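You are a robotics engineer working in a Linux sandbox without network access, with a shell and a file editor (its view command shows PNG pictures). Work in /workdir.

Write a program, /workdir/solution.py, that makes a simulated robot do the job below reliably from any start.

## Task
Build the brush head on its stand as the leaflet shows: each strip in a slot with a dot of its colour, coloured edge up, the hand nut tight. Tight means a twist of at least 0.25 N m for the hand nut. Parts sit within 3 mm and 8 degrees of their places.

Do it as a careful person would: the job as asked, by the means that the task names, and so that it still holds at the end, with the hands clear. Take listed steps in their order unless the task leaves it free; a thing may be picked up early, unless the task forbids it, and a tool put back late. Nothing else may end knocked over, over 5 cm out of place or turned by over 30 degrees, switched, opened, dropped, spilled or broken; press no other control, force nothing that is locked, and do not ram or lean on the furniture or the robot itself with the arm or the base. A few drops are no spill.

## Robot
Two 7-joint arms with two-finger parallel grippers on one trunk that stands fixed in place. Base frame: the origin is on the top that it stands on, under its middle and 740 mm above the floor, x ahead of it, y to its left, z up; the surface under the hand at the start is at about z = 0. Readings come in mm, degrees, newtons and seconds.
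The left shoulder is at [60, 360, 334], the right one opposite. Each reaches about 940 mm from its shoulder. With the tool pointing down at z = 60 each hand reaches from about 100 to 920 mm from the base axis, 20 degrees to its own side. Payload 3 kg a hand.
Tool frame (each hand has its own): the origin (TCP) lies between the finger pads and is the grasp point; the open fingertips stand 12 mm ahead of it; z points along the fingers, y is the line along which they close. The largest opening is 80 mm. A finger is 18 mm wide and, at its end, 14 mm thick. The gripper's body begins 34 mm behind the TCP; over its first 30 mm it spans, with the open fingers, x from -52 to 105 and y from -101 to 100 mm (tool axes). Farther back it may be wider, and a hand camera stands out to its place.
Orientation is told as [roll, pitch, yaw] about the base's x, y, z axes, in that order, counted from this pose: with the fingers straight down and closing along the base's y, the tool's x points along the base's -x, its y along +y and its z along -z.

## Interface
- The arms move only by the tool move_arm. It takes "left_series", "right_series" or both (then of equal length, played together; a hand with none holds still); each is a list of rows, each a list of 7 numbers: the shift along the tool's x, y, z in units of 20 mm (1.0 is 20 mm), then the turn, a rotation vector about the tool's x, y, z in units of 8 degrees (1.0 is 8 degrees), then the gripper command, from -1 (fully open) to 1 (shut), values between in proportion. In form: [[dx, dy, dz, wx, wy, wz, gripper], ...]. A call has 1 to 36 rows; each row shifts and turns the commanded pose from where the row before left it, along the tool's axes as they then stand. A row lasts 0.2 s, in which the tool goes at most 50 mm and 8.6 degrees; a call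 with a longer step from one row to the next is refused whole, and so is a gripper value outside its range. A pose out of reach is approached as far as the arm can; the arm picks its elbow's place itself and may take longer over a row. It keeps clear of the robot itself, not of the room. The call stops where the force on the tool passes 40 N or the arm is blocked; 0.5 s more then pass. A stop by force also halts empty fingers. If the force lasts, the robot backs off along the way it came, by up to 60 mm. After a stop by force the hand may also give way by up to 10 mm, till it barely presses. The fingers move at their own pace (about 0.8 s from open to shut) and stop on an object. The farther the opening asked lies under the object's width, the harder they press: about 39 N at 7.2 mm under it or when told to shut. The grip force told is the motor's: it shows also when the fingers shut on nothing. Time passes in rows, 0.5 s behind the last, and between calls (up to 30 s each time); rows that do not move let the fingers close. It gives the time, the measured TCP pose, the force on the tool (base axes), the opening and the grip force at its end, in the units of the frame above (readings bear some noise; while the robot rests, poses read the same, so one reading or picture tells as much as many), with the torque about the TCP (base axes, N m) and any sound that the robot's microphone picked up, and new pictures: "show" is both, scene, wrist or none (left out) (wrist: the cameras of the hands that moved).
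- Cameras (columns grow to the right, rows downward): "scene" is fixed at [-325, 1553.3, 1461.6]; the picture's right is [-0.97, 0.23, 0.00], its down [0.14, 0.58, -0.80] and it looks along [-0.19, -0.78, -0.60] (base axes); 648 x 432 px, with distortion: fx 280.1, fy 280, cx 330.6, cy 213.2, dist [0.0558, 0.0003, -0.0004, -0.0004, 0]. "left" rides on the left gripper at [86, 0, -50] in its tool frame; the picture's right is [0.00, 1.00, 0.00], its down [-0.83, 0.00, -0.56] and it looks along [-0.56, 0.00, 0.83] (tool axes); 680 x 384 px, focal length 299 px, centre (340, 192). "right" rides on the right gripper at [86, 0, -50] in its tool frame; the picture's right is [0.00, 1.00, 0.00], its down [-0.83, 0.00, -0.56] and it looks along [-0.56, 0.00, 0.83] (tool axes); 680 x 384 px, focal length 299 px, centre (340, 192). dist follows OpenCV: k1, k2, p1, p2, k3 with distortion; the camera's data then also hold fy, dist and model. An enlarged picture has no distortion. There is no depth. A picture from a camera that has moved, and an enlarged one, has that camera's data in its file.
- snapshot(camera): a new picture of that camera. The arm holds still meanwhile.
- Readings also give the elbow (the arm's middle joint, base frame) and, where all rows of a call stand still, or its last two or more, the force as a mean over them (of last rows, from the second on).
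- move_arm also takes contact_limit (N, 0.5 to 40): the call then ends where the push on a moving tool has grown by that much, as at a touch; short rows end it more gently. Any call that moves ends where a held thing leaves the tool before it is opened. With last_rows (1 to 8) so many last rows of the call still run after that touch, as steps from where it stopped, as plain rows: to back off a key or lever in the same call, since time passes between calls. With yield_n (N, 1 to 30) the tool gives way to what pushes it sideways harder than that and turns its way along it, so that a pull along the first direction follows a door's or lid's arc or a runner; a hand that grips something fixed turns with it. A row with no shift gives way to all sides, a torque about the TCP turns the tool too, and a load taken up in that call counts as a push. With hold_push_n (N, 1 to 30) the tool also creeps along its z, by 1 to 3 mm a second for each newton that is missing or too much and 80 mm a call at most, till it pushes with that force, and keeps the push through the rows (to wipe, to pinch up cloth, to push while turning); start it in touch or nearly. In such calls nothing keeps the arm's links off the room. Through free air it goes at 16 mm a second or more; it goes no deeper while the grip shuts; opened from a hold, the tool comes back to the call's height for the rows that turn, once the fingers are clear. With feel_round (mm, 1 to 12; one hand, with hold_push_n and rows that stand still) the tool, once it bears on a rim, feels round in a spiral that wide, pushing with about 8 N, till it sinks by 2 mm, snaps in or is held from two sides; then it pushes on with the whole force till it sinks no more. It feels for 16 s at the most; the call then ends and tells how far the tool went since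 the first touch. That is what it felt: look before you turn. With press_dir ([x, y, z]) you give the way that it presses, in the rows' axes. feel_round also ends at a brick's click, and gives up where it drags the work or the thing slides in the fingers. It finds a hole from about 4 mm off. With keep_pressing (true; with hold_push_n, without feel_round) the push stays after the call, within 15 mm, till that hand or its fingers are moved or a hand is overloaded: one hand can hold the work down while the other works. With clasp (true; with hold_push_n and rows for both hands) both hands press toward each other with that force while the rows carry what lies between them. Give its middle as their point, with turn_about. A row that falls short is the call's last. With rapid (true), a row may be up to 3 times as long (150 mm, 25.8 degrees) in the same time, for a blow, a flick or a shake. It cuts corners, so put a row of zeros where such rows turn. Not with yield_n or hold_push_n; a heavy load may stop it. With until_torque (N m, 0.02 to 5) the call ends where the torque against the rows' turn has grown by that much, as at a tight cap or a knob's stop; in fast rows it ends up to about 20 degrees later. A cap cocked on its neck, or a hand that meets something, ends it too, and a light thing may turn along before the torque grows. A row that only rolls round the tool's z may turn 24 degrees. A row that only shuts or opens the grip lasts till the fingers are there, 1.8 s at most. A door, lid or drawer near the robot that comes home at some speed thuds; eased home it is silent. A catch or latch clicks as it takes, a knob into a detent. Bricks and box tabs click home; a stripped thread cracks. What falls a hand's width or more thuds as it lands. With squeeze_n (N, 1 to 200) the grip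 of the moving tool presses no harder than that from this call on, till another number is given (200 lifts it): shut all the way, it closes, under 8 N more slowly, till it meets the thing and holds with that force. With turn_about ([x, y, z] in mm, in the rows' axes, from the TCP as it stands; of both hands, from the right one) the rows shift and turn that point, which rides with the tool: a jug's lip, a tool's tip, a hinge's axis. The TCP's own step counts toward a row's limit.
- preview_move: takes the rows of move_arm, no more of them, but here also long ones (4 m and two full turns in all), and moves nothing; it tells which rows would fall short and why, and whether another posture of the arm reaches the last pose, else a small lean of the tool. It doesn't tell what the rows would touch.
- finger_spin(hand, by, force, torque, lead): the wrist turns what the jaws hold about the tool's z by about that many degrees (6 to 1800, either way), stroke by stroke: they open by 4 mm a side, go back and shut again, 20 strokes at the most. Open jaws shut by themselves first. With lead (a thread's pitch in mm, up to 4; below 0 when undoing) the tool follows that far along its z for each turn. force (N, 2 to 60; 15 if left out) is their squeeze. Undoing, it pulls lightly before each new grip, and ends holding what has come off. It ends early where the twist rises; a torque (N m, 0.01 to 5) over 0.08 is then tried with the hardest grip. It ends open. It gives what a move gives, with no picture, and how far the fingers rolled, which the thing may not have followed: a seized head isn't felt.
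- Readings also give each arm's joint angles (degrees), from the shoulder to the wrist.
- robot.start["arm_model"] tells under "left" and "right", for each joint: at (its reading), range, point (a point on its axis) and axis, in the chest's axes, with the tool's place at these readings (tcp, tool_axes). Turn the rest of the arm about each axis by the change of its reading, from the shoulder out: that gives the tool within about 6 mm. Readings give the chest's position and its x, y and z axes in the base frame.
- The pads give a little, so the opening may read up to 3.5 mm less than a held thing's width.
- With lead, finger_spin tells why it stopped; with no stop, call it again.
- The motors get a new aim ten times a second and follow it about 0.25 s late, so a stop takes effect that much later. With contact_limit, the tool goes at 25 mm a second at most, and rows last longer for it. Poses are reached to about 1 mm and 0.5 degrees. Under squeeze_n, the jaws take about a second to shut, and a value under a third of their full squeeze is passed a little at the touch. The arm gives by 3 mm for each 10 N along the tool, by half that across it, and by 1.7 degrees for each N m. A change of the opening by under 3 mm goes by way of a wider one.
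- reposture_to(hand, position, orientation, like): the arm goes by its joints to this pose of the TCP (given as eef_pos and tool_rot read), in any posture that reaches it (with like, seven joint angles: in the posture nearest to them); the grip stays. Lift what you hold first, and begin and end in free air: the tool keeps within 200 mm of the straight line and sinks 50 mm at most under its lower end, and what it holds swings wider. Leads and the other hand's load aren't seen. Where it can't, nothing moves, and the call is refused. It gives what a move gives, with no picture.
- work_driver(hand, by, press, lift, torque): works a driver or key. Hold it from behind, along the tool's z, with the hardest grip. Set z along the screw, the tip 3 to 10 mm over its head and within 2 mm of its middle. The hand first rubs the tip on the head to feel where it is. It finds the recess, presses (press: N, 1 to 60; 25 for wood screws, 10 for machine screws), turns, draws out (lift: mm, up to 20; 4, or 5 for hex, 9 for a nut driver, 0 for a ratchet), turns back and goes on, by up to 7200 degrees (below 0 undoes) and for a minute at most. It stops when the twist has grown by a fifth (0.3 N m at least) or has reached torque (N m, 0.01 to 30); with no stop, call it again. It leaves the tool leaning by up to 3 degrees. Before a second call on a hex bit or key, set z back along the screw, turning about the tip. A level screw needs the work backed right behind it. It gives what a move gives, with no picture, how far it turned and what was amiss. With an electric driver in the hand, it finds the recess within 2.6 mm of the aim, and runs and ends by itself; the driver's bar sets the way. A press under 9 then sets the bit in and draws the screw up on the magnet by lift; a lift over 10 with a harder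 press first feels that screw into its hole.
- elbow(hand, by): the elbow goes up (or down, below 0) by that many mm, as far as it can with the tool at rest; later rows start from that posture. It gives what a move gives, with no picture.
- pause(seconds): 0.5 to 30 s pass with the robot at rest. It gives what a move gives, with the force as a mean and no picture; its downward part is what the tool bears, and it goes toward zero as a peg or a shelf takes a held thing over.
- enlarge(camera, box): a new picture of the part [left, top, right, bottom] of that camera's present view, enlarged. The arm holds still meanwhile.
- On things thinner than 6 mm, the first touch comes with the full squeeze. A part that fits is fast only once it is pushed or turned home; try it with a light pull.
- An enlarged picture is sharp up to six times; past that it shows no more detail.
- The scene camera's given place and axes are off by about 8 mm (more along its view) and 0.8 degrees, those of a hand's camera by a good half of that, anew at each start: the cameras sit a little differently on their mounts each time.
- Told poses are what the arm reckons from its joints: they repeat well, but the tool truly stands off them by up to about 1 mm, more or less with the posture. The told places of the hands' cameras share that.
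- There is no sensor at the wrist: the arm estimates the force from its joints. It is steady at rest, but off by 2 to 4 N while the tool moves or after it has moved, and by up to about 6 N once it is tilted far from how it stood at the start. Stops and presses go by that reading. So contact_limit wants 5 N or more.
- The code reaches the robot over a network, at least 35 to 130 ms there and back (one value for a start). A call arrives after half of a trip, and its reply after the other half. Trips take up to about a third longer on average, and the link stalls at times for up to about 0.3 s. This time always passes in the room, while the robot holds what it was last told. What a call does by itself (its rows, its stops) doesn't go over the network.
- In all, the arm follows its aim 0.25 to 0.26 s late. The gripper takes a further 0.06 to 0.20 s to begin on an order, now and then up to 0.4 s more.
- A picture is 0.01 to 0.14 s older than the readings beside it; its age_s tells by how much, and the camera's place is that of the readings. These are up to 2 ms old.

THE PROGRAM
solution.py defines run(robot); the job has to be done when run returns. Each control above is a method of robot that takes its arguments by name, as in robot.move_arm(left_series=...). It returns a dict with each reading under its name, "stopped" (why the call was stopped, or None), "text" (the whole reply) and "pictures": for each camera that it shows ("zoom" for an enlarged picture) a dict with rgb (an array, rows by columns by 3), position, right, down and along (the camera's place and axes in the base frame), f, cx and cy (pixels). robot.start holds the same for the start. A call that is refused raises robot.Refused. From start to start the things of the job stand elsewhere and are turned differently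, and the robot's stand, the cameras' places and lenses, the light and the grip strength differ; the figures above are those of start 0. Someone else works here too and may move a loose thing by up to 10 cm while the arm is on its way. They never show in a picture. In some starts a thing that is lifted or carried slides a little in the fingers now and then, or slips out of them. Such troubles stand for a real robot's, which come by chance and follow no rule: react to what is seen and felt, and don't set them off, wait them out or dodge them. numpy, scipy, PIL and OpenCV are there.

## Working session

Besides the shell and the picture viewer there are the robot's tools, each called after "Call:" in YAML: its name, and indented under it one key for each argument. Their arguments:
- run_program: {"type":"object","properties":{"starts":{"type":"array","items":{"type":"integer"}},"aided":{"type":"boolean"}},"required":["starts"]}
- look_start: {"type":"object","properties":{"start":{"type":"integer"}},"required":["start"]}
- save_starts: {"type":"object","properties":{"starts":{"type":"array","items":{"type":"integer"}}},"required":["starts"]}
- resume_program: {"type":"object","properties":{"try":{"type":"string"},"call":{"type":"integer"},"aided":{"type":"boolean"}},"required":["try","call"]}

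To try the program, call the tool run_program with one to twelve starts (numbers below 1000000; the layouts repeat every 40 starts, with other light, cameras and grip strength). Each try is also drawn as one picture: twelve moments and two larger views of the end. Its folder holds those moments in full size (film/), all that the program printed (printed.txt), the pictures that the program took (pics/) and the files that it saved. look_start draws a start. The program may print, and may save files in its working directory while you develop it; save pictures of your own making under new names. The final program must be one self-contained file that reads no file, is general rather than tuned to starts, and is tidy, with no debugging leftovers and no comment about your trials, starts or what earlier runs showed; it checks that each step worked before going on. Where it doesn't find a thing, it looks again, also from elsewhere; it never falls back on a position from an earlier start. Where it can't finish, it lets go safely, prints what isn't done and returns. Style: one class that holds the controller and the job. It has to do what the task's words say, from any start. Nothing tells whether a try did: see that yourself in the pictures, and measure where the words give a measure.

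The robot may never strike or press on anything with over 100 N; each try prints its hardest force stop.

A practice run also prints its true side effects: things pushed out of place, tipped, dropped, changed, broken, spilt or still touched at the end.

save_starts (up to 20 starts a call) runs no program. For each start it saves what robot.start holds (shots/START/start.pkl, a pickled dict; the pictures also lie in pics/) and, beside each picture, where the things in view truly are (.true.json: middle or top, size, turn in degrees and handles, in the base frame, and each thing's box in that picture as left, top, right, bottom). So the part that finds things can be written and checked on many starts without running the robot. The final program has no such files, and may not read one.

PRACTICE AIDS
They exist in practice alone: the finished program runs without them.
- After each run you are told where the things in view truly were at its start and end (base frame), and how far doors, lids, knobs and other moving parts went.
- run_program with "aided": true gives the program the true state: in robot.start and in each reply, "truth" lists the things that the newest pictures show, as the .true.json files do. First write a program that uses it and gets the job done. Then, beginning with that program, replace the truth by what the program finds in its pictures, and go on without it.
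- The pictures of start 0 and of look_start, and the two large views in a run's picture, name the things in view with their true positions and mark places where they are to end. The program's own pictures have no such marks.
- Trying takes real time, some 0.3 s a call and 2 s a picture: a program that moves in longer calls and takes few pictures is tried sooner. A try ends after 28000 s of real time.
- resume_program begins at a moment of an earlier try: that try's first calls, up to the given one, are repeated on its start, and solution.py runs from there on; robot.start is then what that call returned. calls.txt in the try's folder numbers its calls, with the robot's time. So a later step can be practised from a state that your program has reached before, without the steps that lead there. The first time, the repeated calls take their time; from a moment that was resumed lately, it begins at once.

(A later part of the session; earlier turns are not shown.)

```bash
cd /workdir && cat src/70_job.py; cat dev/hook.py; cat dev/build.sh; cat dev/t_plan2.py; cat dev/t_rs.py; cat dev/rep.py
```

```text
    # ------------------------------------------------------------------ the job

    def find_kit(self):
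        """Finds the stand and the board roughly; gives the pictures taken."""
        for hand in HANDS:
            self.rise(hand, 350)
        shots, best = [], (0.0, None)
        for hand, x, y in (("right", 290, -30), ("left", 290, 380), ("right", 330, -400), ("left", 330, 700), ("left", 420, 150)):
            if len(shots) >= 2 and best[0] > 0.5:
                break
            for shot in self.wide_look([hand], (x, y, 0), 480):
                shots.append(shot)
                best = max(best, self.spot_kit(shot), key=lambda entry: entry[0])
        if best[0] < 0.2:
            raise RuntimeError("found no stand")
        self.stand = estimate(best[1], (20, 20, 0.2, 0.05, 0.05, 6), "stand")
        self.board = best[1] @ shift(-25, 0, -BOARD_TOP)
        self.leaflet = self.spot_leaflet(shots)
        return shots

    def calibrate(self, shots):
        """Looks at the kit from all sides, which gives its pose and how the cameras sit on the hands."""
        for hand, side in zip(HANDS, (1, -1)):
            for x, y, distance, slant, yaw in ((-70, 190, 400, 0, 0), (-20, 70, 290, 25, 0), (-20, 70, 290, 0, 75),
                                               (-20, 70, 290, 0, -75), (-20, 70, 290, 15, 170), (-90, 0, 380, 0, 0)):
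                shots += self.wide_look([hand], apply(self.stand.pose, np.array([[x, side * y, 0]]))[0], distance, slant, -side * yaw)
        cameras = list(self.lens.values()) + [shot.wobble for shot in shots]
        self.fit(shots, [self.stand], (14, 14, 8, 4, 2), cameras)
        self.board = self.stand.pose @ shift(-25, 0, -BOARD_TOP)
        strips = [estimate(self.rack_pose(colour, i), (3, 2, 0.3, 0.7, 0.3, 1), colour) for colour in COLOURS for i in range(4)]
        self.loose = list(strips)
        self.fit(shots, [self.stand] + strips, (2, 1, 0.7), cameras)
        if self.stand.share < 0.55:
            raise RuntimeError("could not measure the stand")
        self.board = shift(*self.stand.pose[:2, 3]) @ turn(Z, yaw_of(self.stand.pose)) @ shift(-25)
        self.loose = [strip for strip in strips if strip.share > 0.45]

    def survey(self):
        shots = self.find_kit()
        self.calibrate(shots)
        self.leaflet = self.spot_leaflet(shots)
        self.builders = [hand for hand in HANDS if self.plan_mount(hand, "ring", DOWN)]
        if not self.builders:
            raise RuntimeError("no arm reaches the stand")
        self.examine("washer", self.post().pose[:3, 3] + (POST_TOP + 2) * Z)
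        for kind in ("hub", "flange", "nut", "ring", "washer"):
            self.look_for(kind, shots, STEPS.count(kind))

    def finished_head(self):
        """The parts of the head as they will stand when it is built."""
        built, self.built = self.built, []
        for kind in STEPS:
            self.built.append(estimate(self.seats(kind)[0], np.ones(6), kind))
        built, self.built = self.built, built
        return built

    def stays_in_reach(self, part):
        """Whether the part could still be fetched with the whole head in the way."""
        built, self.built = self.built, self.finished_head()
        ways = self.plan_fetch(part)
        self.built = built
        return bool(ways)

    def clear_the_way(self):
        """Moves the parts for the last steps that the growing head would shut in."""
        for kind in STEPS[-4:]:
            for _ in range(3):
                parts = self.loose_parts(kind)
                if len(parts) < STEPS.count(kind) or any(self.stays_in_reach(part) for part in parts):
                    break
                self.shift_part(parts[0])

    def look_at_stand(self, hand):
        """Measures the stand and the hub on it from where the hand is; looks round for it if it has moved."""
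        before = self.stand.pose
        tip = before[:3, 3] + TIP * Z
        shots = [self.close_shot(hand, tip - 95 * Z, 75), self.close_shot(hand, tip - 18 * Z, 26)]
        self.stand.prior, self.stand.sigma = before, np.array([3, 3, 0.7, 0.15, 0.15, 3])
        self.fit(shots, [self.stand], (3, 1.5, 0.8, 0.5))
        if self.stand.share < 0.45:
            shot = self.wide_shot(hand)
            poses = [before @ turn(Z, yaw) for yaw in range(-42, 43, 4)]
            self.stand.prior = self.stand.pose = self.rank_poses(shot, "stand", poses, 110)[0][1]
            self.stand.prior[:3, 3] = self.cast(shot, self.project(shot, self.stand.pose[:3, 3]), before[2, 3])[0]
            self.stand.sigma[:2] = 10
            self.fit([shot], [self.stand], (10, 6, 3, 1.5))
            if self.stand.share < 0.45:
                self.stand.pose = before
                return False
        for part in self.built:
            part.pose = self.stand.pose @ inv(before) @ part.pose
        return np.linalg.norm(self.stand.pose[:3, 3] - before[:3, 3]) < 8

    def look_at_hub(self, hand):
        """Measures the hub, which has some play on the spindle; tells whether it is where it was."""
        hub = next(part for part in self.built if part.kind == "hub")
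        fresh = estimate(hub.pose, (2, 2, 0.3, 0.3, 0.3, 4), "hub")
        fresh.prior = shift(*hub.pose[:2, 3], self.stand.pose[2, 3] + HUB_MIDDLE) @ turn(Z, yaw_of(hub.pose))
        shot = self.close_shot(hand, hub.pose[:3, 3] + ROUND["hub"][1] / 2 * Z, 36)
        self.built = [fresh if part is hub else part for part in self.built]
        self.fit([shot], [fresh], (2, 1.2, 0.7, 0.4))
        if fresh.share > 0.65:
            return True
        fresh.pose = hub.pose
        return False

    def lower_onto(self, seat):
        """Lowers the held part toward its seat by feel; tells whether it went on far enough to be let go."""
        part, hand = self.held, self.held.hand
        kind, base, half = part.kind, self.stand.pose[2, 3], self.drop_of(part.kind, seat)
        _, over, last = self.mount_path(kind, seat, part.in_hand)
        bottom = (last @ part.in_hand)[2, 3] - half

        def with_bottom_at(height):
            return shift(z=max(height - bottom, 0)) @ last

        if kind in COLOURS:
            entry = seat[2, 3] + half + 1
            inside, enough = entry - 9, entry - 25
        else:
            entry, inside = base + TIP, base + SHOULDER - 6
            enough = {"nut": entry - 3.5, "washer": entry - 8}.get(kind, max(base + SHOULDER - 10, bottom + 3))
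        if (self.move(hand, over, 25) and self.move(hand, with_bottom_at(entry + 12), 14)
                and self.move(hand, with_bottom_at(inside), 1.8, contact_limit=7) and inside > bottom):
            self.move(hand, last, 3.5, contact_limit=12)
        if not self.holds() or (self.tcp(hand) @ part.in_hand)[2, 3] - half < enough:
            return True
        self.move(hand, over, 12)
        return False

    def tighten(self, hand):
        """Spins the nut down its thread; tells whether the twist rose to the tightening torque."""
        for _ in range(5):
            self.now = self.robot.finger_spin(hand=hand, by=1200, force=15, torque=TIGHT, lead=THREAD_PITCH)
            self.aim[hand], self.jaw[hand] = self.tcp(hand), self.now[hand + "_opening"]
            if self.now["stopped"]:
                return "rose to the torque" in self.now["stopped"]
        return False

    def find_on_stand(self, hand, kind, seat):
        """The part on its seat or stuck somewhere over it, or None if the picture shows neither."""
        shot = self.close_shot(hand, seat[:3, 3] + self.drop_of(kind, seat) * Z, 55)
        spins = {"nut": range(0, 45, 5), "hub": (-4, 0, 4)}.get(kind, [0])
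        pose = self.rank_poses(shot, kind, [seat @ turn(Z, spin) for spin in spins], 0)[0][1]
        part = estimate(pose, (1, 1, 0.5, 1.2, 1.2, 4), kind)
        self.fit([shot], [part], (2, 1.2, 0.7))
        if part.share < 0.8:
            reach = 50 if kind in COLOURS else self.stand.pose[2, 3] + TIP + self.drop_of(kind, seat) - seat[2, 3]
            spins = {"nut": spins, "hub": range(-40, 41, 8)}.get(kind, [0])
            poses = [seat @ shift(z=lift) @ turn(Z, spin) for lift in np.arange(3, reach, 2.0) for spin in spins]
            raised = estimate(self.rank_poses(shot, kind, poses, 1)[0][1], (1, 1, 2, 5, 5, 4), kind)
            self.fit([shot], [raised], (2, 1.2, 0.7))
            part = raised if raised.share > part.share + 0.08 else part
        return part if part.share > 0.55 and part.seen >= 20 else None

    def check_seat(self, hand, kind, seat):
        """Looks whether a part has come down to its seat, and notes it as built or as loose."""
        part = self.find_on_stand(hand, kind, seat)
        for yaw in (60, -60):
            if part is None or part.pose[2, 3] > seat[2, 3] + 2:
                viewer = self.go_look([hand], seat[:3, 3], 230, 15, yaw)
                part = self.find_on_stand(viewer, kind, seat) if viewer else part
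        if part is None:
            return False
        if part.pose[2, 3] > seat[2, 3] + 2:
            self.loose.append(part)
            return False
        part.pose = part.pose if kind == "hub" else seat
        if kind == "hub":
            part.pose[2, 3] = seat[2, 3]
        self.built.append(part)
        return True

    def go_to_stand(self):
        """Carries the held part to a view of the stand; gives the way on from there, or None."""
        part = self.held
        for _ in range(4):
            ways = self.plan_mount(part.hand, part.kind, part.in_hand) if self.holds() and self.look_in_hand() else []
            if not ways:
                return None
            if self.enter(ways[0]):
                return ways[0]
        return None

    def mount_held(self):
        """Puts the part in the hand on the stand; tells whether it sits there."""
        part, hand, kind = self.held, self.held.hand, self.held.kind
        way = None
        for nudge in NUDGES:
            way = way or self.go_to_stand()
            if way is None:
                break
            self.move(hand, way.path[0], 25)
            self.settle(hand)
            planned = part.in_hand
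            if not (self.holds() and ((kind in COLOURS and self.look_at_hub(hand)) or self.look_at_stand(hand))
                    and self.look_in_hand() and part.in_hand[:3, 2] @ planned[:3, 2] > 0.995):
                way = None
                continue
            seat = self.seats(kind)[way.index]
            if self.lower_onto(seat @ shift(*nudge) @ shift(LEAD_IN * (kind in COLOURS))):
                return self.leave_on_stand(part, way, seat)
        if self.holds():
            self.set_down()
        return False

    def leave_on_stand(self, part, way, seat):
        """Lets go of a part that is on its way down, a nut after tightening it, and checks that it is seated."""
        hand = part.hand
        tight = part.kind != "nut" or (self.held is not None and self.tighten(hand))
        if self.held is not None:
            self.let_go()
        self.move(hand, shift(z=way.path[1][2, 3] - self.aim[hand][2, 3]) @ self.aim[hand], 15)
        self.move(hand, way.path[0], 25)
        self.settle(hand)
        if not tight:
            raise RuntimeError("the hand nut did not come tight")
        return self.check_seat(hand, part.kind, seat)

    def choose(self, kind):
        """The loose part of this kind to use next, with the ways to fetch it."""
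        parts = self.loose_parts(kind)
        if kind in COLOURS:
            parts.sort(key=lambda part: (part.pose[2, 2] < 0.9, part.pose[0, 3]))
        elif len(parts) > 1:
            parts.sort(key=self.stays_in_reach)
        return parts[0], self.plan_fetch(parts[0])

    def do_step(self, kind):
        """Mounts one part; finds parts again that have moved or fallen."""
        for _ in range(16):
            needed = STEPS[len(self.built):].count(kind)
            if len(self.loose_parts(kind)) < needed and self.last_seen is not None:
                self.search(kind, needed, self.last_seen, 1)
                self.last_seen = None
            if not self.loose_parts(kind) and not self.search(kind, 1, self.stand.pose[:3, 3]):
                raise RuntimeError(f"found no {NAMES[kind]}")
            part, ways = self.choose(kind)
            if not ways:
                self.shift_part(part)
            elif self.pick(part, ways[0]) and self.mount_held():
                return
        raise RuntimeError(f"could not mount the {NAMES[kind]}")

    def withdraw(self):
        """Puts down what is still held and takes both hands out of the way."""
        if self.holds():
            self.set_down()
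        for hand in HANDS:
            self.park(hand)

    def run(self):
        try:
            self.survey()
            self.clear_the_way()
            for kind in STEPS:
                self.do_step(kind)
        except (RuntimeError, self.robot.Refused) as trouble:
            print(f"Stopped: {trouble}. Not done:", ", ".join(NAMES[kind] for kind in STEPS[len(self.built):]))
        try:
            self.withdraw()
        except (RuntimeError, self.robot.Refused) as trouble:
            print(f"The hands are not clear: {trouble}")
        if len(self.built) == len(STEPS):
            print("The brush head is built and its nut is tight.")


def run(robot):
    BrushHeadJob(robot).run()
import time as _time, traceback as _tb, pickle as _pk, builtins as _bi
np.set_printoptions(precision=1, suppress=True, linewidth=200)
_K = {'end flange': 'flange', 'hand nut': 'nut', 'slotted hub': 'hub', 'spacer ring': 'ring', 'thick washer': 'washer',
      'red brush strip': 'red', 'blue brush strip': 'blue', 'dressing stand': 'stand'}
def _vec(p): return np.array([*p[:3, 3], *Rotation.from_matrix(p[:3, :3]).as_rotvec(degrees=True)])
def _fmt(v):
    if isinstance(v, Record):
        if hasattr(v, 'kind'): return '<%s %s t%.0f y%.0f s%.2f/%d>' % (v.kind, v.pose[:3, 3], tilt_of(v.pose), yaw_of(v.pose), v.share, v.seen)
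        if hasattr(v, 'path'): return '<way %s c%.0f %s lean%.0f yaw%.0f>' % (v.hand, v.cost, v.path[-1][:3, 3], 180 - tilt_of(v.path[-1]), yaw_of(v.path[-1] @ DOWN))
        if hasattr(v, 'image'): return '<shot %s>' % getattr(v, 'n', '')
        return '<rec>'
    if isinstance(v, np.ndarray): return str(v[:3, 3]) if v.shape == (4, 4) else str(v) if v.size < 8 else '<arr>'
    if isinstance(v, (list, tuple)): return '[%d: %s]' % (len(v), _fmt(v[0])) if len(v) > 3 else '(' + ','.join(map(_fmt, v)) + ')'
    if isinstance(v, float): return '%.2f' % v
    return str(v)
class DevJob(BrushHeadJob):
    def __init__(s, robot):
        s.log = open('log.txt', 'w'); s.depth = 0; s.truth = {}; s.nshot = 0; s.ncall = 0; s.last_truth = []
        class P:
            Refused = robot.Refused; start = robot.start
            def __getattr__(_, n):
                def f(**k):
                    s.ncall += 1
                    try: o = getattr(robot, n)(**k)
                    except robot.Refused as e: s.say('REFUSED', n, str(e)[:200]); raise
                    if o.get('truth'): s.last_truth = o['truth']
                    if n == 'preview_move':
                        if 'fall short' in o['text']: s.say('preview', o['text'][:200].replace('\n', ' '))
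                    else:
                        snd = [l for l in o['text'].split('\n') if 'sound' in l or 'heard' in l]
                        if o.get('stopped') or snd:
                            h = k.get('hand') or ('left' if 'left_series' in k else 'right')
                            s.say('  !', n, o.get('stopped'), snd, o[h + '_eef_pos'], o[h + '_force'], o[h + '_opening'])
                    return o
                return f
        super().__init__(P())
    def say(s, *a): _bi.print('%6.1f %4d' % (s.now['t'], s.ncall), ' ' * s.depth, *a, file=s.log, flush=True)
    def shot(s, hand, picture):
        r = super().shot(hand, picture); s.nshot += 1; r.n = s.nshot; r.truth = s.last_truth
        d = dict(vars(r)); d['image'] = np.asarray(picture['rgb'], np.uint8)
        d['state'] = dict(lens=s.lens, stand=s.stand, board=s.board, leaflet=s.leaflet, loose=s.loose, built=s.built, held=s.held, wood=s.wood,
                          parked=s.parked, builders=s.builders, now={k: v for k, v in s.now.items() if k not in ('pictures', 'arm_model', 'truth')})
        _pk.dump(d, open('s%03d.pkl' % r.n, 'wb'))
        return r
    def fit(s, shots, parts, reaches, also=()):
        super().fit(shots, parts, reaches, also)
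        if len(shots) <= 2 and len(parts) == 1:
            p = parts[0]; near = [t for t in shots[0].truth if _K.get(t['name']) == p.kind]
            c = p.pose[:3, 3] + (73 * Z if p.kind == 'stand' else 0)
            t = min(near, key=lambda t: np.linalg.norm(c - t['centre'])) if near else None
            s.say('fit', [x.n for x in shots], _fmt(p), 'd', _vec(inv(p.prior) @ p.pose), '' if t is None else 'err %s t%s' % (c - t['centre'], t.get('tilt')))
            s.fits.append(([x.n for x in shots], p.kind, p.pose.copy(), p.share))
    fits = []
def _traced(name):
    inner = getattr(DevJob, name)
    def f(s, *a, **k):
        t0 = _time.process_time(); quiet = name in _QUIET
        if not quiet: s.say('>', name, *map(_fmt, a))
        s.depth += 1
        try: r = inner(s, *a, **k)
        finally: s.depth -= 1
        extra = ''
        if name == 'look_in_hand' and s.held is not None: extra = _vec(DOWN @ s.held.in_hand)
        if name in ('holds', 'set_jaws'): extra = (s.now['left_opening'], s.now['right_opening'])
        if name == 'move': extra = (s.now[a[0] + '_eef_pos'], s.now[a[0] + '_force'])
        if name in ('holds', 'in_reach') and r or name == 'move' and r and not k: return r
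        s.say('=' if quiet else '<', name, *(map(_fmt, a) if quiet else ()), '->', _fmt(r), extra, '(%.1fs)' % (_time.process_time() - t0))
        return r
    setattr(DevJob, name, f)
_QUIET = 'plan_fetch plan_shift plan_mount plan_set_down go_look spot_kit spot_leaflet holds move enter stays_in_reach is_seen swing'.split()
for _n in _QUIET + ('find_kit calibrate survey clear_the_way do_step examine search pick look_again look_in_hand mount_held lower_onto '
                    'leave_on_stand check_seat find_on_stand set_down shift_part look_at_stand look_at_hub tighten withdraw').split() + globals().get('_MORE', []):
    if hasattr(DevJob, _n): _traced(_n)
def run(robot):
    job = DevJob(robot)
    _pk.dump({k: v for k, v in robot.start.items()}, open('start.pkl', 'wb'))
    try: job.run()
    except Exception: job.say(_tb.format_exc()); print(_tb.format_exc()[-600:])
    _pk.dump(job.fits, open('fits.pkl', 'wb'))
    print('t=%.0f calls=%d shots=%d cpu=%.0f' % (job.now['t'], job.ncall, job.nshot, _time.process_time()))
#!/bin/bash
# usage: dev/build.sh [dev [extra.py]]
cd /workdir
python3 - "$@" <<'PY'
import glob,sys
src='\n\n'.join(open(f).read().rstrip('\n') for f in sorted(glob.glob('src/*.py')))+'\n'
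if len(sys.argv)>1:
    src+='\n\n'+open('dev/hook.py').read()
    for f in sys.argv[2:]: src+='\n\n'+open(f).read()
open('solution.py','w').write(src)
compile(src,'solution.py','exec')
PY
from t_rec import *
P=pickle.load(open('/tmp/parts.pkl','rb'))
def world(n):
    d,j,shots=cached(n); S=true(d,'stand')[0]['centre']
    wide=[s for s in shots if isinstance(s.tag,str) and s.tag!='standzoom']
    for s in wide: j.learn_wood(s)
    j.leaflet=j.spot_leaflet(wide)
    for t in d['truth']:
        k=KIND.get(t['name'])
        if k in ROUND:
            c=[p for (m,i),p in P.items() if m==n and p is not None and p.kind==k and np.linalg.norm(p.pose[:3,3]-t['centre'])<12]
            if any(o.kind==k and np.linalg.norm(o.pose[:3,3]-t['centre'])<12 for o in j.loose): continue
            p=max(c,key=lambda p:p.share) if c else estimate(shift(*t['centre']),np.ones(6),k)
            if t['tilt']==0: p.pose=shift(*t['centre'])
            if k!='nut' and p.pose[2,2]<0: p.pose=p.pose@turn(X,180)
            p.pose[:3,3]=t['centre']; j.loose.append(p)
    j.parked={'left','right'}
    return d,j
def w(ways): return '%s c%.0f lean%.0f yaw%.0f'%(ways[0].hand[0],ways[0].cost,180-tilt_of(ways[0].path[-1]),yaw_of(ways[0].path[-1]@DOWN)) if ways else 'NONE'
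if __name__=='__main__':
  for n in map(int,sys.argv[1:]):
    d,j=world(n); S=j.stand.pose[:3,3]
    j.builders=[h for h in HANDS if j.plan_mount(h,'ring',DOWN)]
    print('==',n,S,'leaflet',j.leaflet[:3,3]-S,j.builders)
    for p in j.loose:
        if p.kind in ROUND:
            t=time.time(); a=j.plan_fetch(p); t1=time.time()-t; b=j.stays_in_reach(p); t=time.time(); c=[] if a and b else j.plan_shift(p)
            print(p.kind,np.round(p.pose[:3,3]-S),'t%.0f'%tilt_of(p.pose),w(a),'%.1fs'%t1,b,'' if a and b else 'shift '+w(c)+' %.1fs'%(time.time()-t))
    head=j.finished_head(); j.built=head[:3]; j.loose=[p for p in j.loose if p.kind in COLOURS]
    for k in STEPS[3:11]:
        t=time.time(); p,a=j.choose(k); print(k,np.round(p.pose[:3,3]-S),w(a),'%.1fs'%(time.time()-t),end=' | ')
        if a: m=j.plan_mount(a[0].hand,k,j.settled(k,a[0].in_hand)); print(w(m)); p.pose=j.seats(k)[m[0].index]
        else: print('shift',w(j.plan_shift(p))); p.pose=j.seats(k)[0]
        j.forget(p); j.built.append(p)
from rep import *
ims=[]
for n,c in ((51,(409,255,37)),(51,(379,228,32)),(54,(259,-147,37)),(61,(380,220,30)),(61,(409,255,37)),(63,(380,222,30)),(63,(409,255,37))):
    j,s=replay('016_start0',n); j.loose=[p for p in j.loose if np.linalg.norm(p.pose[:3,3]-c)>15]
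    t=time.time(); p=j.recognise(s,'red',np.array(c,float)); print(n,'%.1fs'%(time.time()-t),p and (p.pose[:3,3],p.pose[:3,2],round(p.share,2),p.seen))
    ims.append(overlay(j,s,[p] if p else [],1,1.3))
sheet(ims,3,'/workdir/pics/m1.png',0.65)
from lib import *
def replay(run,n):
    D='/workdir/runs/'+run
    j=BrushHeadJob(Record(start=pickle.load(open(D+'/start.pkl','rb'))))
    d=pickle.load(open(D+'/s%03d.pkl'%n,'rb')); st=d.pop('state')
    for k,v in st.items(): setattr(j,k,v)
    s=Record(**d); s.raw=d['image']; s.image=cv2.GaussianBlur(d['image'].astype(np.float32),(0,0),0.7)
    for h in HANDS: j.aim[h]=j.tcp(h); j.jaw[h]=j.now[h+'_opening']
    return j,s
def fits(run,n):
    return [Record(kind=k,pose=p,share=sh) for ns,k,p,sh in pickle.load(open('/workdir/runs/'+run+'/fits.pkl','rb')) if n in ns]
def view(items,out='/workdir/pics/m1.png',cols=2,k=1,scale=1.0,gain=1.2):
    ims=[]
    for it in items:
        run,n=it[:2]; j,s=replay(run,n); F=fits(run,n); mode=it[2] if len(it)>2 else 'b'
        F=[] if mode=='n' or not F else [max(F,key=lambda f:f.share)] if mode=='b' else F[-1:]
        if F: j.loose=[p for p in j.loose if p.kind!=F[0].kind or np.linalg.norm(p.pose[:3,3]-F[0].pose[:3,3])>10]; j.built=[p for p in j.built if p.kind!=F[0].kind or np.linalg.norm(p.pose[:3,3]-F[0].pose[:3,3])>10]
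        if F and j.held is not None and j.held.kind==F[0].kind: j.held=None
        im=overlay(j,s,F,k,gain); cv2.putText(im,'%s %d'%(run[4:],n),(5,20),0,0.6,(0,255,255),2); ims.append(im)
    sheet(ims,cols,out,scale)
if __name__=='__main__':
    items=[];run=None
    for a in sys.argv[1:]:
        if '_' in a: run=a
        elif a[-1] in 'nl': items.append((run,int(a[:-1]),a[-1]))
        else: items.append((run,int(a)))
    view(items,cols=2 if len(items)<=6 else 3,scale=1 if len(items)<=6 else 0.7)
```

```bash
cd /workdir && dev/build.sh dev && cat dev/ins.py && cat dev/lg.sh
```

```text
import re,sys,glob
for f in sorted(sum([glob.glob('/workdir/runs/%s*/log.txt'%a) for a in sys.argv[1:]],[])):
    out=[];kind=None;cur=None;hand='?'
    for l in open(f):
        m=re.search(r'> do_step (\w+)',l)
        if m: kind=m.group(1); out.append('|'+kind[:2])
        m=re.search(r'= move (\w)',l)
        if m: hand=m.group(1)
        m=re.search(r'> lower_onto \[.*?\] \[(.*?)\]',l)
        if m: cur=','.join('%g'%float(x) for x in m.group(1).split())
        m=re.search(r'< lower_onto -> (\w)',l)
        if m: out.append(hand+('+' if m.group(1)=='T' else '-')+('' if cur=='0,0' else '('+cur+')'))
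        if 'left the tool' in l: out.append('DROP')
        if '> shift_part' in l: out.append('sh')
        if '> search' in l: out.append('srch')
        if '< pick -> False' in l: out.append('p!')
        if '< check_seat -> False' in l: out.append('seat!')
    print(f.split('/')[-2][4:],' '.join(out))
#!/bin/bash
# lg.sh run t0 t1 [extra exclude regex]
awk -v a=${2:-0} -v b=${3:-99999} '$1>=a && $1<=b || $1!~/^[0-9]/' /workdir/runs/$1/log.txt | grep -vE "= swing .*True|= enter .*True|stays_in_reach|= is_seen.*True|= go_look|> look_in_hand|> look_at_|> look_again|> find_on_stand|plan_set_down${4:+|$4}" | sed -E 's/ +\([0-9.]+s\)$//; s/  +/ /g; s/\[ /[/g; s/\. /  /g; s/  +/ /g' | cut -c1-${W:-190}
```

Call:
run_program:
  starts: [5,14,16,1,2,4]
  aided: true

```text
start 5: the program ran to its end; ended at 920 s after 628 calls; force stops 0; side effects: none; picture: runs/018_start5/film.png
truly, at the start (base frame, mm): slotted hub middle [243.0, 349.0, 34.0], turned 75.0 degrees; spacer ring middle [344.0, 332.0, 20.0], turned -160.0 degrees; end flange middle [455.0, 296.0, 16.0], turned 155.0 degrees; spacer ring middle [192.0, -30.0, 8.0], turned -141.0 degrees; end flange middle [98.0, -5.0, 4.0], turned -167.0 degrees; red brush strip middle [318.0, 205.0, 37.0], turned -90.0 degrees; blue brush strip middle [318.0, -115.0, 37.0], turned -90.0 degrees; red brush strip middle [362.0, 205.0, 37.0], turned -90.0 degrees; blue brush strip middle [362.0, -115.0, 37.0], turned -90.0 degrees; red brush strip middle [406.0, 205.0, 37.0], turned -90.0 degrees; blue brush strip middle [406.0, -115.0, 37.0], turned -90.0 degrees; red brush strip middle [450.0, 205.0, 37.0], turned -90.0 degrees; blue brush strip middle [450.0, -115.0, 37.0], turned -90.0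 degrees; thick washer middle [250.0, 90.0, 22.0], turned -90.0 degrees; hand nut middle [163.0, 117.0, 8.0], turned 52.0 degrees; leaflet middle [610.0, 45.0, 133.0], turned -90.0 degrees
truly, at the end (base frame, mm): slotted hub middle [365.0, 45.0, 91.0], turned 89.0 degrees; spacer ring middle [365.0, 45.0, 131.0], turned -40.0 degrees; end flange middle [364.0, 45.0, 62.0], turned 153.0 degrees; spacer ring middle [365.0, 45.0, 50.0], turned 166.0 degrees; end flange middle [365.0, 44.0, 120.0], turned -110.0 degrees; red brush strip middle [319.0, 45.0, 90.0], turned 179.0 degrees; blue brush strip middle [397.0, 11.0, 90.0], turned -46.0 degrees; red brush strip middle [365.0, -2.0, 90.0], turned -91.0 degrees; blue brush strip middle [332.0, 12.0, 90.0], turned -136.0 degrees; red brush strip middle [411.0, 44.0, 90.0], turned -1.0 degrees; blue brush strip middle [398.0, 77.0, 90.0], turned 44.0 degrees; red brush strip middle [366.0, 91.0, 90.0], turned 89.0 degrees; blue brush strip middle [333.0, 77.0, 90.0], turned 134.0 degrees; thick washer middle [365.0, 45.0, 141.0], turned 143.0 degrees; hand nut middle [365.0, 45.0, 151.0], turned 159.0 degrees
The brush head is built and its nut is tight.
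t=920 calls=628 shots=126 cpu=33

start 14: the program ran to its end; ended at 985 s after 646 calls; force stops 0; side effects: none; picture: runs/018_start14/film.png
truly, at the start (base frame, mm): slotted hub middle [448.0, 398.0, 34.0], turned 171.0 degrees; spacer ring middle [227.0, 64.0, 20.0], turned -97.0 degrees; end flange middle [229.0, 286.0, 16.0], turned -112.0 degrees; spacer ring middle [211.0, -8.0, 20.0], turned 111.0 degrees; end flange middle [254.0, -84.0, 16.0], turned -109.0 degrees; red brush strip middle [318.0, 255.0, 37.0], turned -90.0 degrees; blue brush strip middle [318.0, -65.0, 37.0], turned -90.0 degrees; red brush strip middle [362.0, 255.0, 37.0], turned -90.0 degrees; blue brush strip middle [362.0, -65.0, 37.0], turned -90.0 degrees; red brush strip middle [406.0, 255.0, 37.0], turned -90.0 degrees; blue brush strip middle [406.0, -65.0, 37.0], turned -90.0 degrees; red brush strip middle [450.0, 255.0, 37.0], turned -90.0 degrees; blue brush strip middle [450.0, -65.0, 37.0], turned -90.0 degrees; thick washer middle [250.0, 140.0, 22.0], turned -90.0 degrees; hand nut middle [194.0, 195.0, 10.0], turned 138.0 degrees; leaflet middle [610.0, 98.0, 133.0], turned -89.0 degrees
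truly, at the end (base frame, mm): slotted hub middle [365.0, 95.0, 91.0], turned 179.0 degrees; spacer ring middle [365.0, 96.0, 131.0], turned -127.0 degrees; end flange middle [365.0, 94.0, 120.0], turned -15.0 degrees; end flange middle [364.0, 95.0, 62.0], turned 19.0 degrees; red brush strip middle [319.0, 95.0, 90.0], turned 179.0 degrees; blue brush strip middle [332.0, 62.0, 90.0], turned -136.0 degrees; red brush strip middle [411.0, 94.0, 90.0], turned -1.0 degrees; blue brush strip middle [397.0, 62.0, 90.0], turned -46.0 degrees; red brush strip middle [364.0, 49.0, 90.0], turned -91.0 degrees; blue brush strip middle [398.0, 127.0, 90.0], turned 44.0 degrees; red brush strip middle [366.0, 141.0, 90.0], turned 89.0 degrees; blue brush strip middle [333.0, 128.0, 90.0], turned 134.0 degrees; thick washer middle [365.0, 95.0, 141.0], turned 145.0 degrees; hand nut middle [365.0, 95.0, 151.0], turned -170.0 degrees
The brush head is built and its nut is tight.
t=985 calls=646 shots=128 cpu=34

start 16: the program ran to its end; ended at 843 s after 527 calls; force stops 0; side effects: none; picture: runs/018_start16/film.png
truly, at the start (base frame, mm): slotted hub middle [163.0, 109.0, 25.0], turned 59.0 degrees; spacer ring middle [438.0, 332.0, 20.0], turned 145.0 degrees; end flange middle [237.0, 372.0, 16.0], turned -17.0 degrees; spacer ring middle [240.0, -204.0, 15.0], turned -114.0 degrees; end flange middle [203.0, -47.0, 14.0], turned 0.0 degrees; red brush strip middle [318.0, 255.0, 37.0], turned -90.0 degrees; blue brush strip middle [318.0, -65.0, 37.0], turned -90.0 degrees; red brush strip middle [362.0, 255.0, 37.0], turned -90.0 degrees; blue brush strip middle [362.0, -65.0, 37.0], turned -90.0 degrees; red brush strip middle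 [406.0, 255.0, 37.0], turned -90.0 degrees; blue brush strip middle [406.0, -65.0, 37.0], turned -90.0 degrees; red brush strip middle [450.0, 255.0, 37.0], turned -90.0 degrees; blue brush strip middle [450.0, -65.0, 37.0], turned -90.0 degrees; thick washer middle [250.0, 140.0, 22.0], turned -90.0 degrees; hand nut middle [211.0, 204.0, 20.0], turned 38.0 degrees; leaflet middle [611.0, 119.0, 133.0], turned -88.0 degrees
truly, at the end (base frame, mm): slotted hub middle [365.0, 95.0, 91.0], turned 88.0 degrees; spacer ring middle [365.0, 95.0, 131.0], turned -48.0 degrees; end flange middle [365.0, 95.0, 120.0], turned -31.0 degrees; red brush strip middle [411.0, 93.0, 90.0], turned -2.0 degrees; blue brush strip middle [331.0, 63.0, 90.0], turned -137.0 degrees; red brush strip middle [319.0, 96.0, 90.0], turned 178.0 degrees; blue brush strip middle [397.0, 61.0, 90.0], turned -47.0 degrees; red brush strip middle [364.0, 49.0, 90.0], turned -92.0 degrees; blue brush strip middle [399.0, 126.0, 90.0], turned 43.0 degrees; red brush strip middle [366.0, 141.0, 90.0], turned 88.0 degrees; blue brush strip middle [333.0, 128.0, 90.0], turned 133.0 degrees; thick washer middle [365.0, 95.0, 141.0], turned 148.0 degrees; hand nut middle [365.0, 95.0, 151.0], turned 148.0 degrees
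The brush head is built and its nut is tight.
t=843 calls=527 shots=106 cpu=29

start 1: the program ran to its end; ended at 1046 s after 696 calls; force stops 4, the hardest at 93 N; side effects: none; picture: runs/018_start1/film.png
truly, at the start (base frame, mm): slotted hub middle [249.0, 58.0, 37.0], turned -84.0 degrees; spacer ring middle [461.0, 29.0, 20.0], turned 79.0 degrees; blue brush strip middle [318.0, -65.0, 37.0], turned -90.0 degrees; red brush strip middle [362.0, 255.0, 37.0], turned -90.0 degrees; blue brush strip middle [362.0, -65.0, 37.0], turned -90.0 degrees; red brush strip middle [406.0, 255.0, 37.0], turned -90.0 degrees; blue brush strip middle [406.0, -65.0, 37.0], turned -90.0 degrees; red brush strip middle [450.0, 255.0, 37.0], turned -90.0 degrees; blue brush strip middle [450.0, -65.0, 37.0], turned -90.0 degrees; hand nut middle [169.0, -103.0, 8.0], turned 161.0 degrees; leaflet middle [599.0, 153.0, 133.0], turned -90.0 degrees; cup hinge middle [470.0, -245.0, 31.0], turned -90.0 degrees; cup hinge middle [470.0, -325.0, 31.0], turned -90.0 degrees; door rail middle [315.0, -252.0, 9.0], turned 0.0 degrees; door rail middle [315.0, -328.0, 9.0], turned 0.0 degrees; dressing stand middle [365.0, 95.0, 85.0], turned -90.0 degrees
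truly, at the end (base frame, mm): slotted hub middle [365.0, 95.0, 91.0], turned 177.0 degrees; spacer ring middle [364.0, 95.0, 131.0], turned -86.0 degrees; end flange middle [365.0, 95.0, 120.0], turned -167.0 degrees; end flange middle [365.0, 96.0, 62.0], turned 163.0 degrees; red brush strip middle [319.0, 97.0, 90.0], turned 177.0 degrees; blue brush strip middle [331.0, 64.0, 90.0], turned -138.0 degrees; red brush strip middle [367.0, 141.0, 90.0], turned 87.0 degrees; blue brush strip middle [396.0, 61.0, 90.0], turned -48.0 degrees; red brush strip middle [411.0, 93.0, 90.0], turned -3.0 degrees; blue brush strip middle [399.0, 127.0, 90.0], turned 42.0 degrees; red brush strip middle [363.0, 49.0, 90.0], turned -93.0 degrees; blue brush strip middle [333.0, 129.0, 90.0], turned 132.0 degrees; thick washer middle [365.0, 96.0, 141.0], turned 148.0 degrees; hand nut middle [365.0, 95.0, 151.0], turned 31.0 degrees
truly, parts that move: sander head turns from 0 (shut) to 70 (open) degrees: -0 at the start, -0 to -0 on the way, -0 at the end
The brush head is built and its nut is tight.
t=1046 calls=696 shots=139 cpu=43

start 2: the program ran to its end; ended at 924 s after 612 calls; force stops 0; side effects: none; picture: runs/018_start2/film.png
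truly, at the start (base frame, mm): slotted hub middle [232.0, 363.0, 31.0], turned 44.0 degrees; spacer ring middle [193.0, 49.0, 8.0], turned 144.0 degrees; end flange middle [407.0, 349.0, 12.0], turned -15.0 degrees; spacer ring middle [491.0, -49.0, 15.0], turned -99.0 degrees; end flange middle [407.0, -195.0, 16.0], turned 162.0 degrees; red brush strip middle [318.0, 205.0, 37.0], turned -90.0 degrees; blue brush strip middle [318.0, -115.0, 37.0], turned -90.0 degrees; red brush strip middle [362.0, 205.0, 37.0], turned -90.0 degrees; blue brush strip middle [362.0, -115.0, 37.0], turned -90.0 degrees; red brush strip middle [406.0, 205.0, 37.0], turned -90.0 degrees; blue brush strip middle [406.0, -115.0, 37.0], turned -90.0 degrees; red brush strip middle [450.0, 205.0, 37.0], turned -90.0 degrees; blue brush strip middle [450.0, -115.0, 37.0], turned -90.0 degrees; thick washer middle [250.0, 90.0, 22.0], turned -90.0 degrees; hand nut middle [152.0, -134.0, 8.0], turned 156.0 degrees; leaflet middle [611.0, 84.0, 133.0], turned -89.0 degrees
truly, at the end (base frame, mm): slotted hub middle [364.0, 45.0, 91.0], turned 90.0 degrees; end flange middle [364.0, 45.0, 120.0], turned -147.0 degrees; spacer ring middle [365.0, 45.0, 132.0], turned 20.0 degrees; end flange middle [365.0, 44.0, 62.0], turned 166.0 degrees; red brush strip middle [411.0, 45.0, 90.0], turned 0.0 degrees; blue brush strip middle [332.0, 12.0, 90.0], turned -135.0 degrees; red brush strip middle [318.0, 44.0, 90.0], turned -180.0 degrees; blue brush strip middle [398.0, 12.0, 90.0], turned -45.0 degrees; red brush strip middle [365.0, -2.0, 90.0], turned -90.0 degrees; blue brush strip middle [397.0, 78.0, 90.0], turned 45.0 degrees; red brush strip middle [364.0, 91.0, 90.0], turned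 90.0 degrees; blue brush strip middle [332.0, 77.0, 90.0], turned 135.0 degrees; hand nut middle [365.0, 45.0, 152.0], turned 169.0 degrees
The brush head is built and its nut is tight.
t=924 calls=612 shots=118 cpu=34

start 4: the program ran to its end; ended at 72 s after 50 calls; force stops 0; side effects: none; picture: runs/018_start4/film.png
truly, at the start (base frame, mm): slotted hub middle [154.0, 178.0, 25.0], turned -50.0 degrees; end flange middle [311.0, 368.0, 16.0], turned -123.0 degrees; spacer ring middle [202.0, -14.0, 16.0], turned -66.0 degrees; end flange middle [141.0, -157.0, 4.0], turned -19.0 degrees; red brush strip middle [318.0, 255.0, 37.0], turned -90.0 degrees; blue brush strip middle [318.0, -65.0, 37.0], turned -90.0 degrees; red brush strip middle [362.0, 255.0, 37.0], turned -90.0 degrees; blue brush strip middle [362.0, -65.0, 37.0], turned -90.0 degrees; red brush strip middle [406.0, 255.0, 37.0], turned -90.0 degrees; blue brush strip middle [406.0, -65.0, 37.0], turned -90.0 degrees; red brush strip middle [450.0, 255.0, 37.0], turned -90.0 degrees; blue brush strip middle [450.0, -65.0, 37.0], turned -90.0 degrees; hand nut middle [266.0, -116.0, 20.0], turned -86.0 degrees; cup hinge middle [470.0, -245.0, 31.0], turned -90.0 degrees; leaflet middle [597.0, 200.0, 133.0], turned -89.0 degrees; cup hinge middle [470.0, -325.0, 31.0], turned -90.0 degrees
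truly, at the end (base frame, mm): slotted hub middle [154.0, 178.0, 25.0], turned -50.0 degrees; spacer ring middle [402.0, 328.0, 20.0], turned 14.0 degrees; end flange middle [311.0, 368.0, 16.0], turned -123.0 degrees; spacer ring middle [202.0, -14.0, 16.0], turned -66.0 degrees; end flange middle [141.0, -157.0, 4.0], turned -19.0 degrees; red brush strip middle [318.0, 255.0, 37.0], turned -90.0 degrees; blue brush strip middle [318.0, -65.0, 37.0], turned -90.0 degrees; red brush strip middle [362.0, 255.0, 37.0], turned -90.0 degrees; blue brush strip middle [362.0, -65.0, 37.0], turned -90.0 degrees; red brush strip middle [406.0, 255.0, 37.0], turned -90.0 degrees; blue brush strip middle [406.0, -65.0, 37.0], turned -90.0 degrees; red brush strip middle [450.0, 255.0, 37.0], turned -90.0 degrees; blue brush strip middle [450.0, -65.0, 37.0], turned -90.0 degrees; thick washer middle [250.0, 140.0, 22.0], turned -90.0 degrees; hand nut middle [266.0, -116.0, 20.0], turned -86.0 degrees
Stopped: could not measure the stand. Not done: spacer ring, end flange, hub, red strip, red strip, red strip, red strip, blue strip, blue strip, blue strip, blue strip, end flange, spacer ring, washer, hand nut
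t=72 calls=50 shots=14 cpu=4
```

```bash
cd /workdir && python3 dev/ins.py 018 && grep -n "force\b.*!\|! .*force\|passed" runs/018_start1/log.txt | cut -c1-260 | head -20; grep "  ! " runs/018_start1/log.txt | cut -c1-260
```

```text
 271.4  207        ! move_arm stopped in row 11 (right hand): the force on the tool changed by as much as was asked; the commanded pose now lies on the row's line, as far along as the tool got [] [317.3, 95.0, 156.6] [0.1, -2.2, 1.3] 8.5
 332.3  256        ! move_arm stopped in row 8 (right hand): the force on the tool changed by as much as was asked; the commanded pose now lies on the row's line, as far along as the tool got [] [165.2, 64.1, 43.9] [0.2, -0.9, 1.0] 8.5
 673.4  542          ! reposture_to stopped (left hand): the force on the tool passed its limit at 40 N (the readings are from after the stop); the commanded pose is now the measured one [] [603.3, 209.9, 307.1] [-0.9, -1.3, 0.6] 67.3
 675.6  543          ! reposture_to stopped (left hand): the arm was blocked; the commanded pose is now the measured one [] [603.6, 210.1, 308.2] [-1.0, -2.3, -0.1] 67.3
 676.5  544          ! reposture_to stopped (left hand): the arm was blocked; the commanded pose is now the measured one [] [605.4, 211.1, 312.2] [-0.9, -1.0, 0.4] 67.3
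 677.5  545          ! reposture_to stopped (left hand): the arm was blocked (hand on something outside); the commanded pose is now the measured one [] [605.6, 212.6, 312.6] [-1.4, -1.7, 1.4] 67.3
 678.4  546          ! reposture_to stopped (left hand): the arm was blocked; the commanded pose is now the measured one [] [605.5, 213.0, 313.5] [-1.9, 0.7, 1.2] 67.3
 679.3  547          ! reposture_to stopped (left hand): the arm was blocked (hand on something outside); the commanded pose is now the measured one [] [605.1, 213.0, 314.5] [-2.0, -1.6, 1.9] 67.3
 718.1  575          ! reposture_to stopped (right hand): the force on the tool passed its limit at 93 N (the readings are from after the stop); the commanded pose is now the measured one [] [703.5, -228.7, 540.6] [-6.9, -2.6, 0.1] 16.2
 721.3  577          ! reposture_to stopped (right hand): the force on the tool passed its limit at 40 N (the readings are from after the stop); the commanded pose is now the measured one [] [702.8, -207.5, 534.6] [-4.1, -2.7, 0.3] 16.2
 722.2  578          ! reposture_to stopped (right hand): the force on the tool passed its limit at 40 N (the readings are from after the stop); the commanded pose is now the measured one [] [701.9, -202.8, 523.5] [-1.7, -0.7, -0.3] 16.2
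 813.5  648        ! move_arm stopped in row 10 (right hand): the force on the tool changed by as much as was asked; the commanded pose now lies on the row's line, as far along as the tool got [] [365.8, 95.6, 167.0] [0.2, -0.3, 1.6] 27.9
 857.9  687        ! move_arm stopped in row 11 (left hand): the force on the tool changed by as much as was asked; the commanded pose now lies on the row's line, as far along as the tool got [] [365.1, 95.0, 168.8] [-1.5, -2.1, 0.6] 38.9
 996.9  690        ! finger_spin the twist at the wrist rose to the torque asked for [] [364.6, 94.7, 158.6] [-0.4, -0.3, 0.2] 59.7Traceback (most recent call last):
  File "/workdir/dev/ins.py", line 12, in <module>
    if m: out.append(hand+('+' if m.group(1)=='T' else '-')+('' if cur=='0,0' else '('+cur+')'))
                                                                                   ~~~^~~~
TypeError: can only concatenate str (not "NoneType") to str
```

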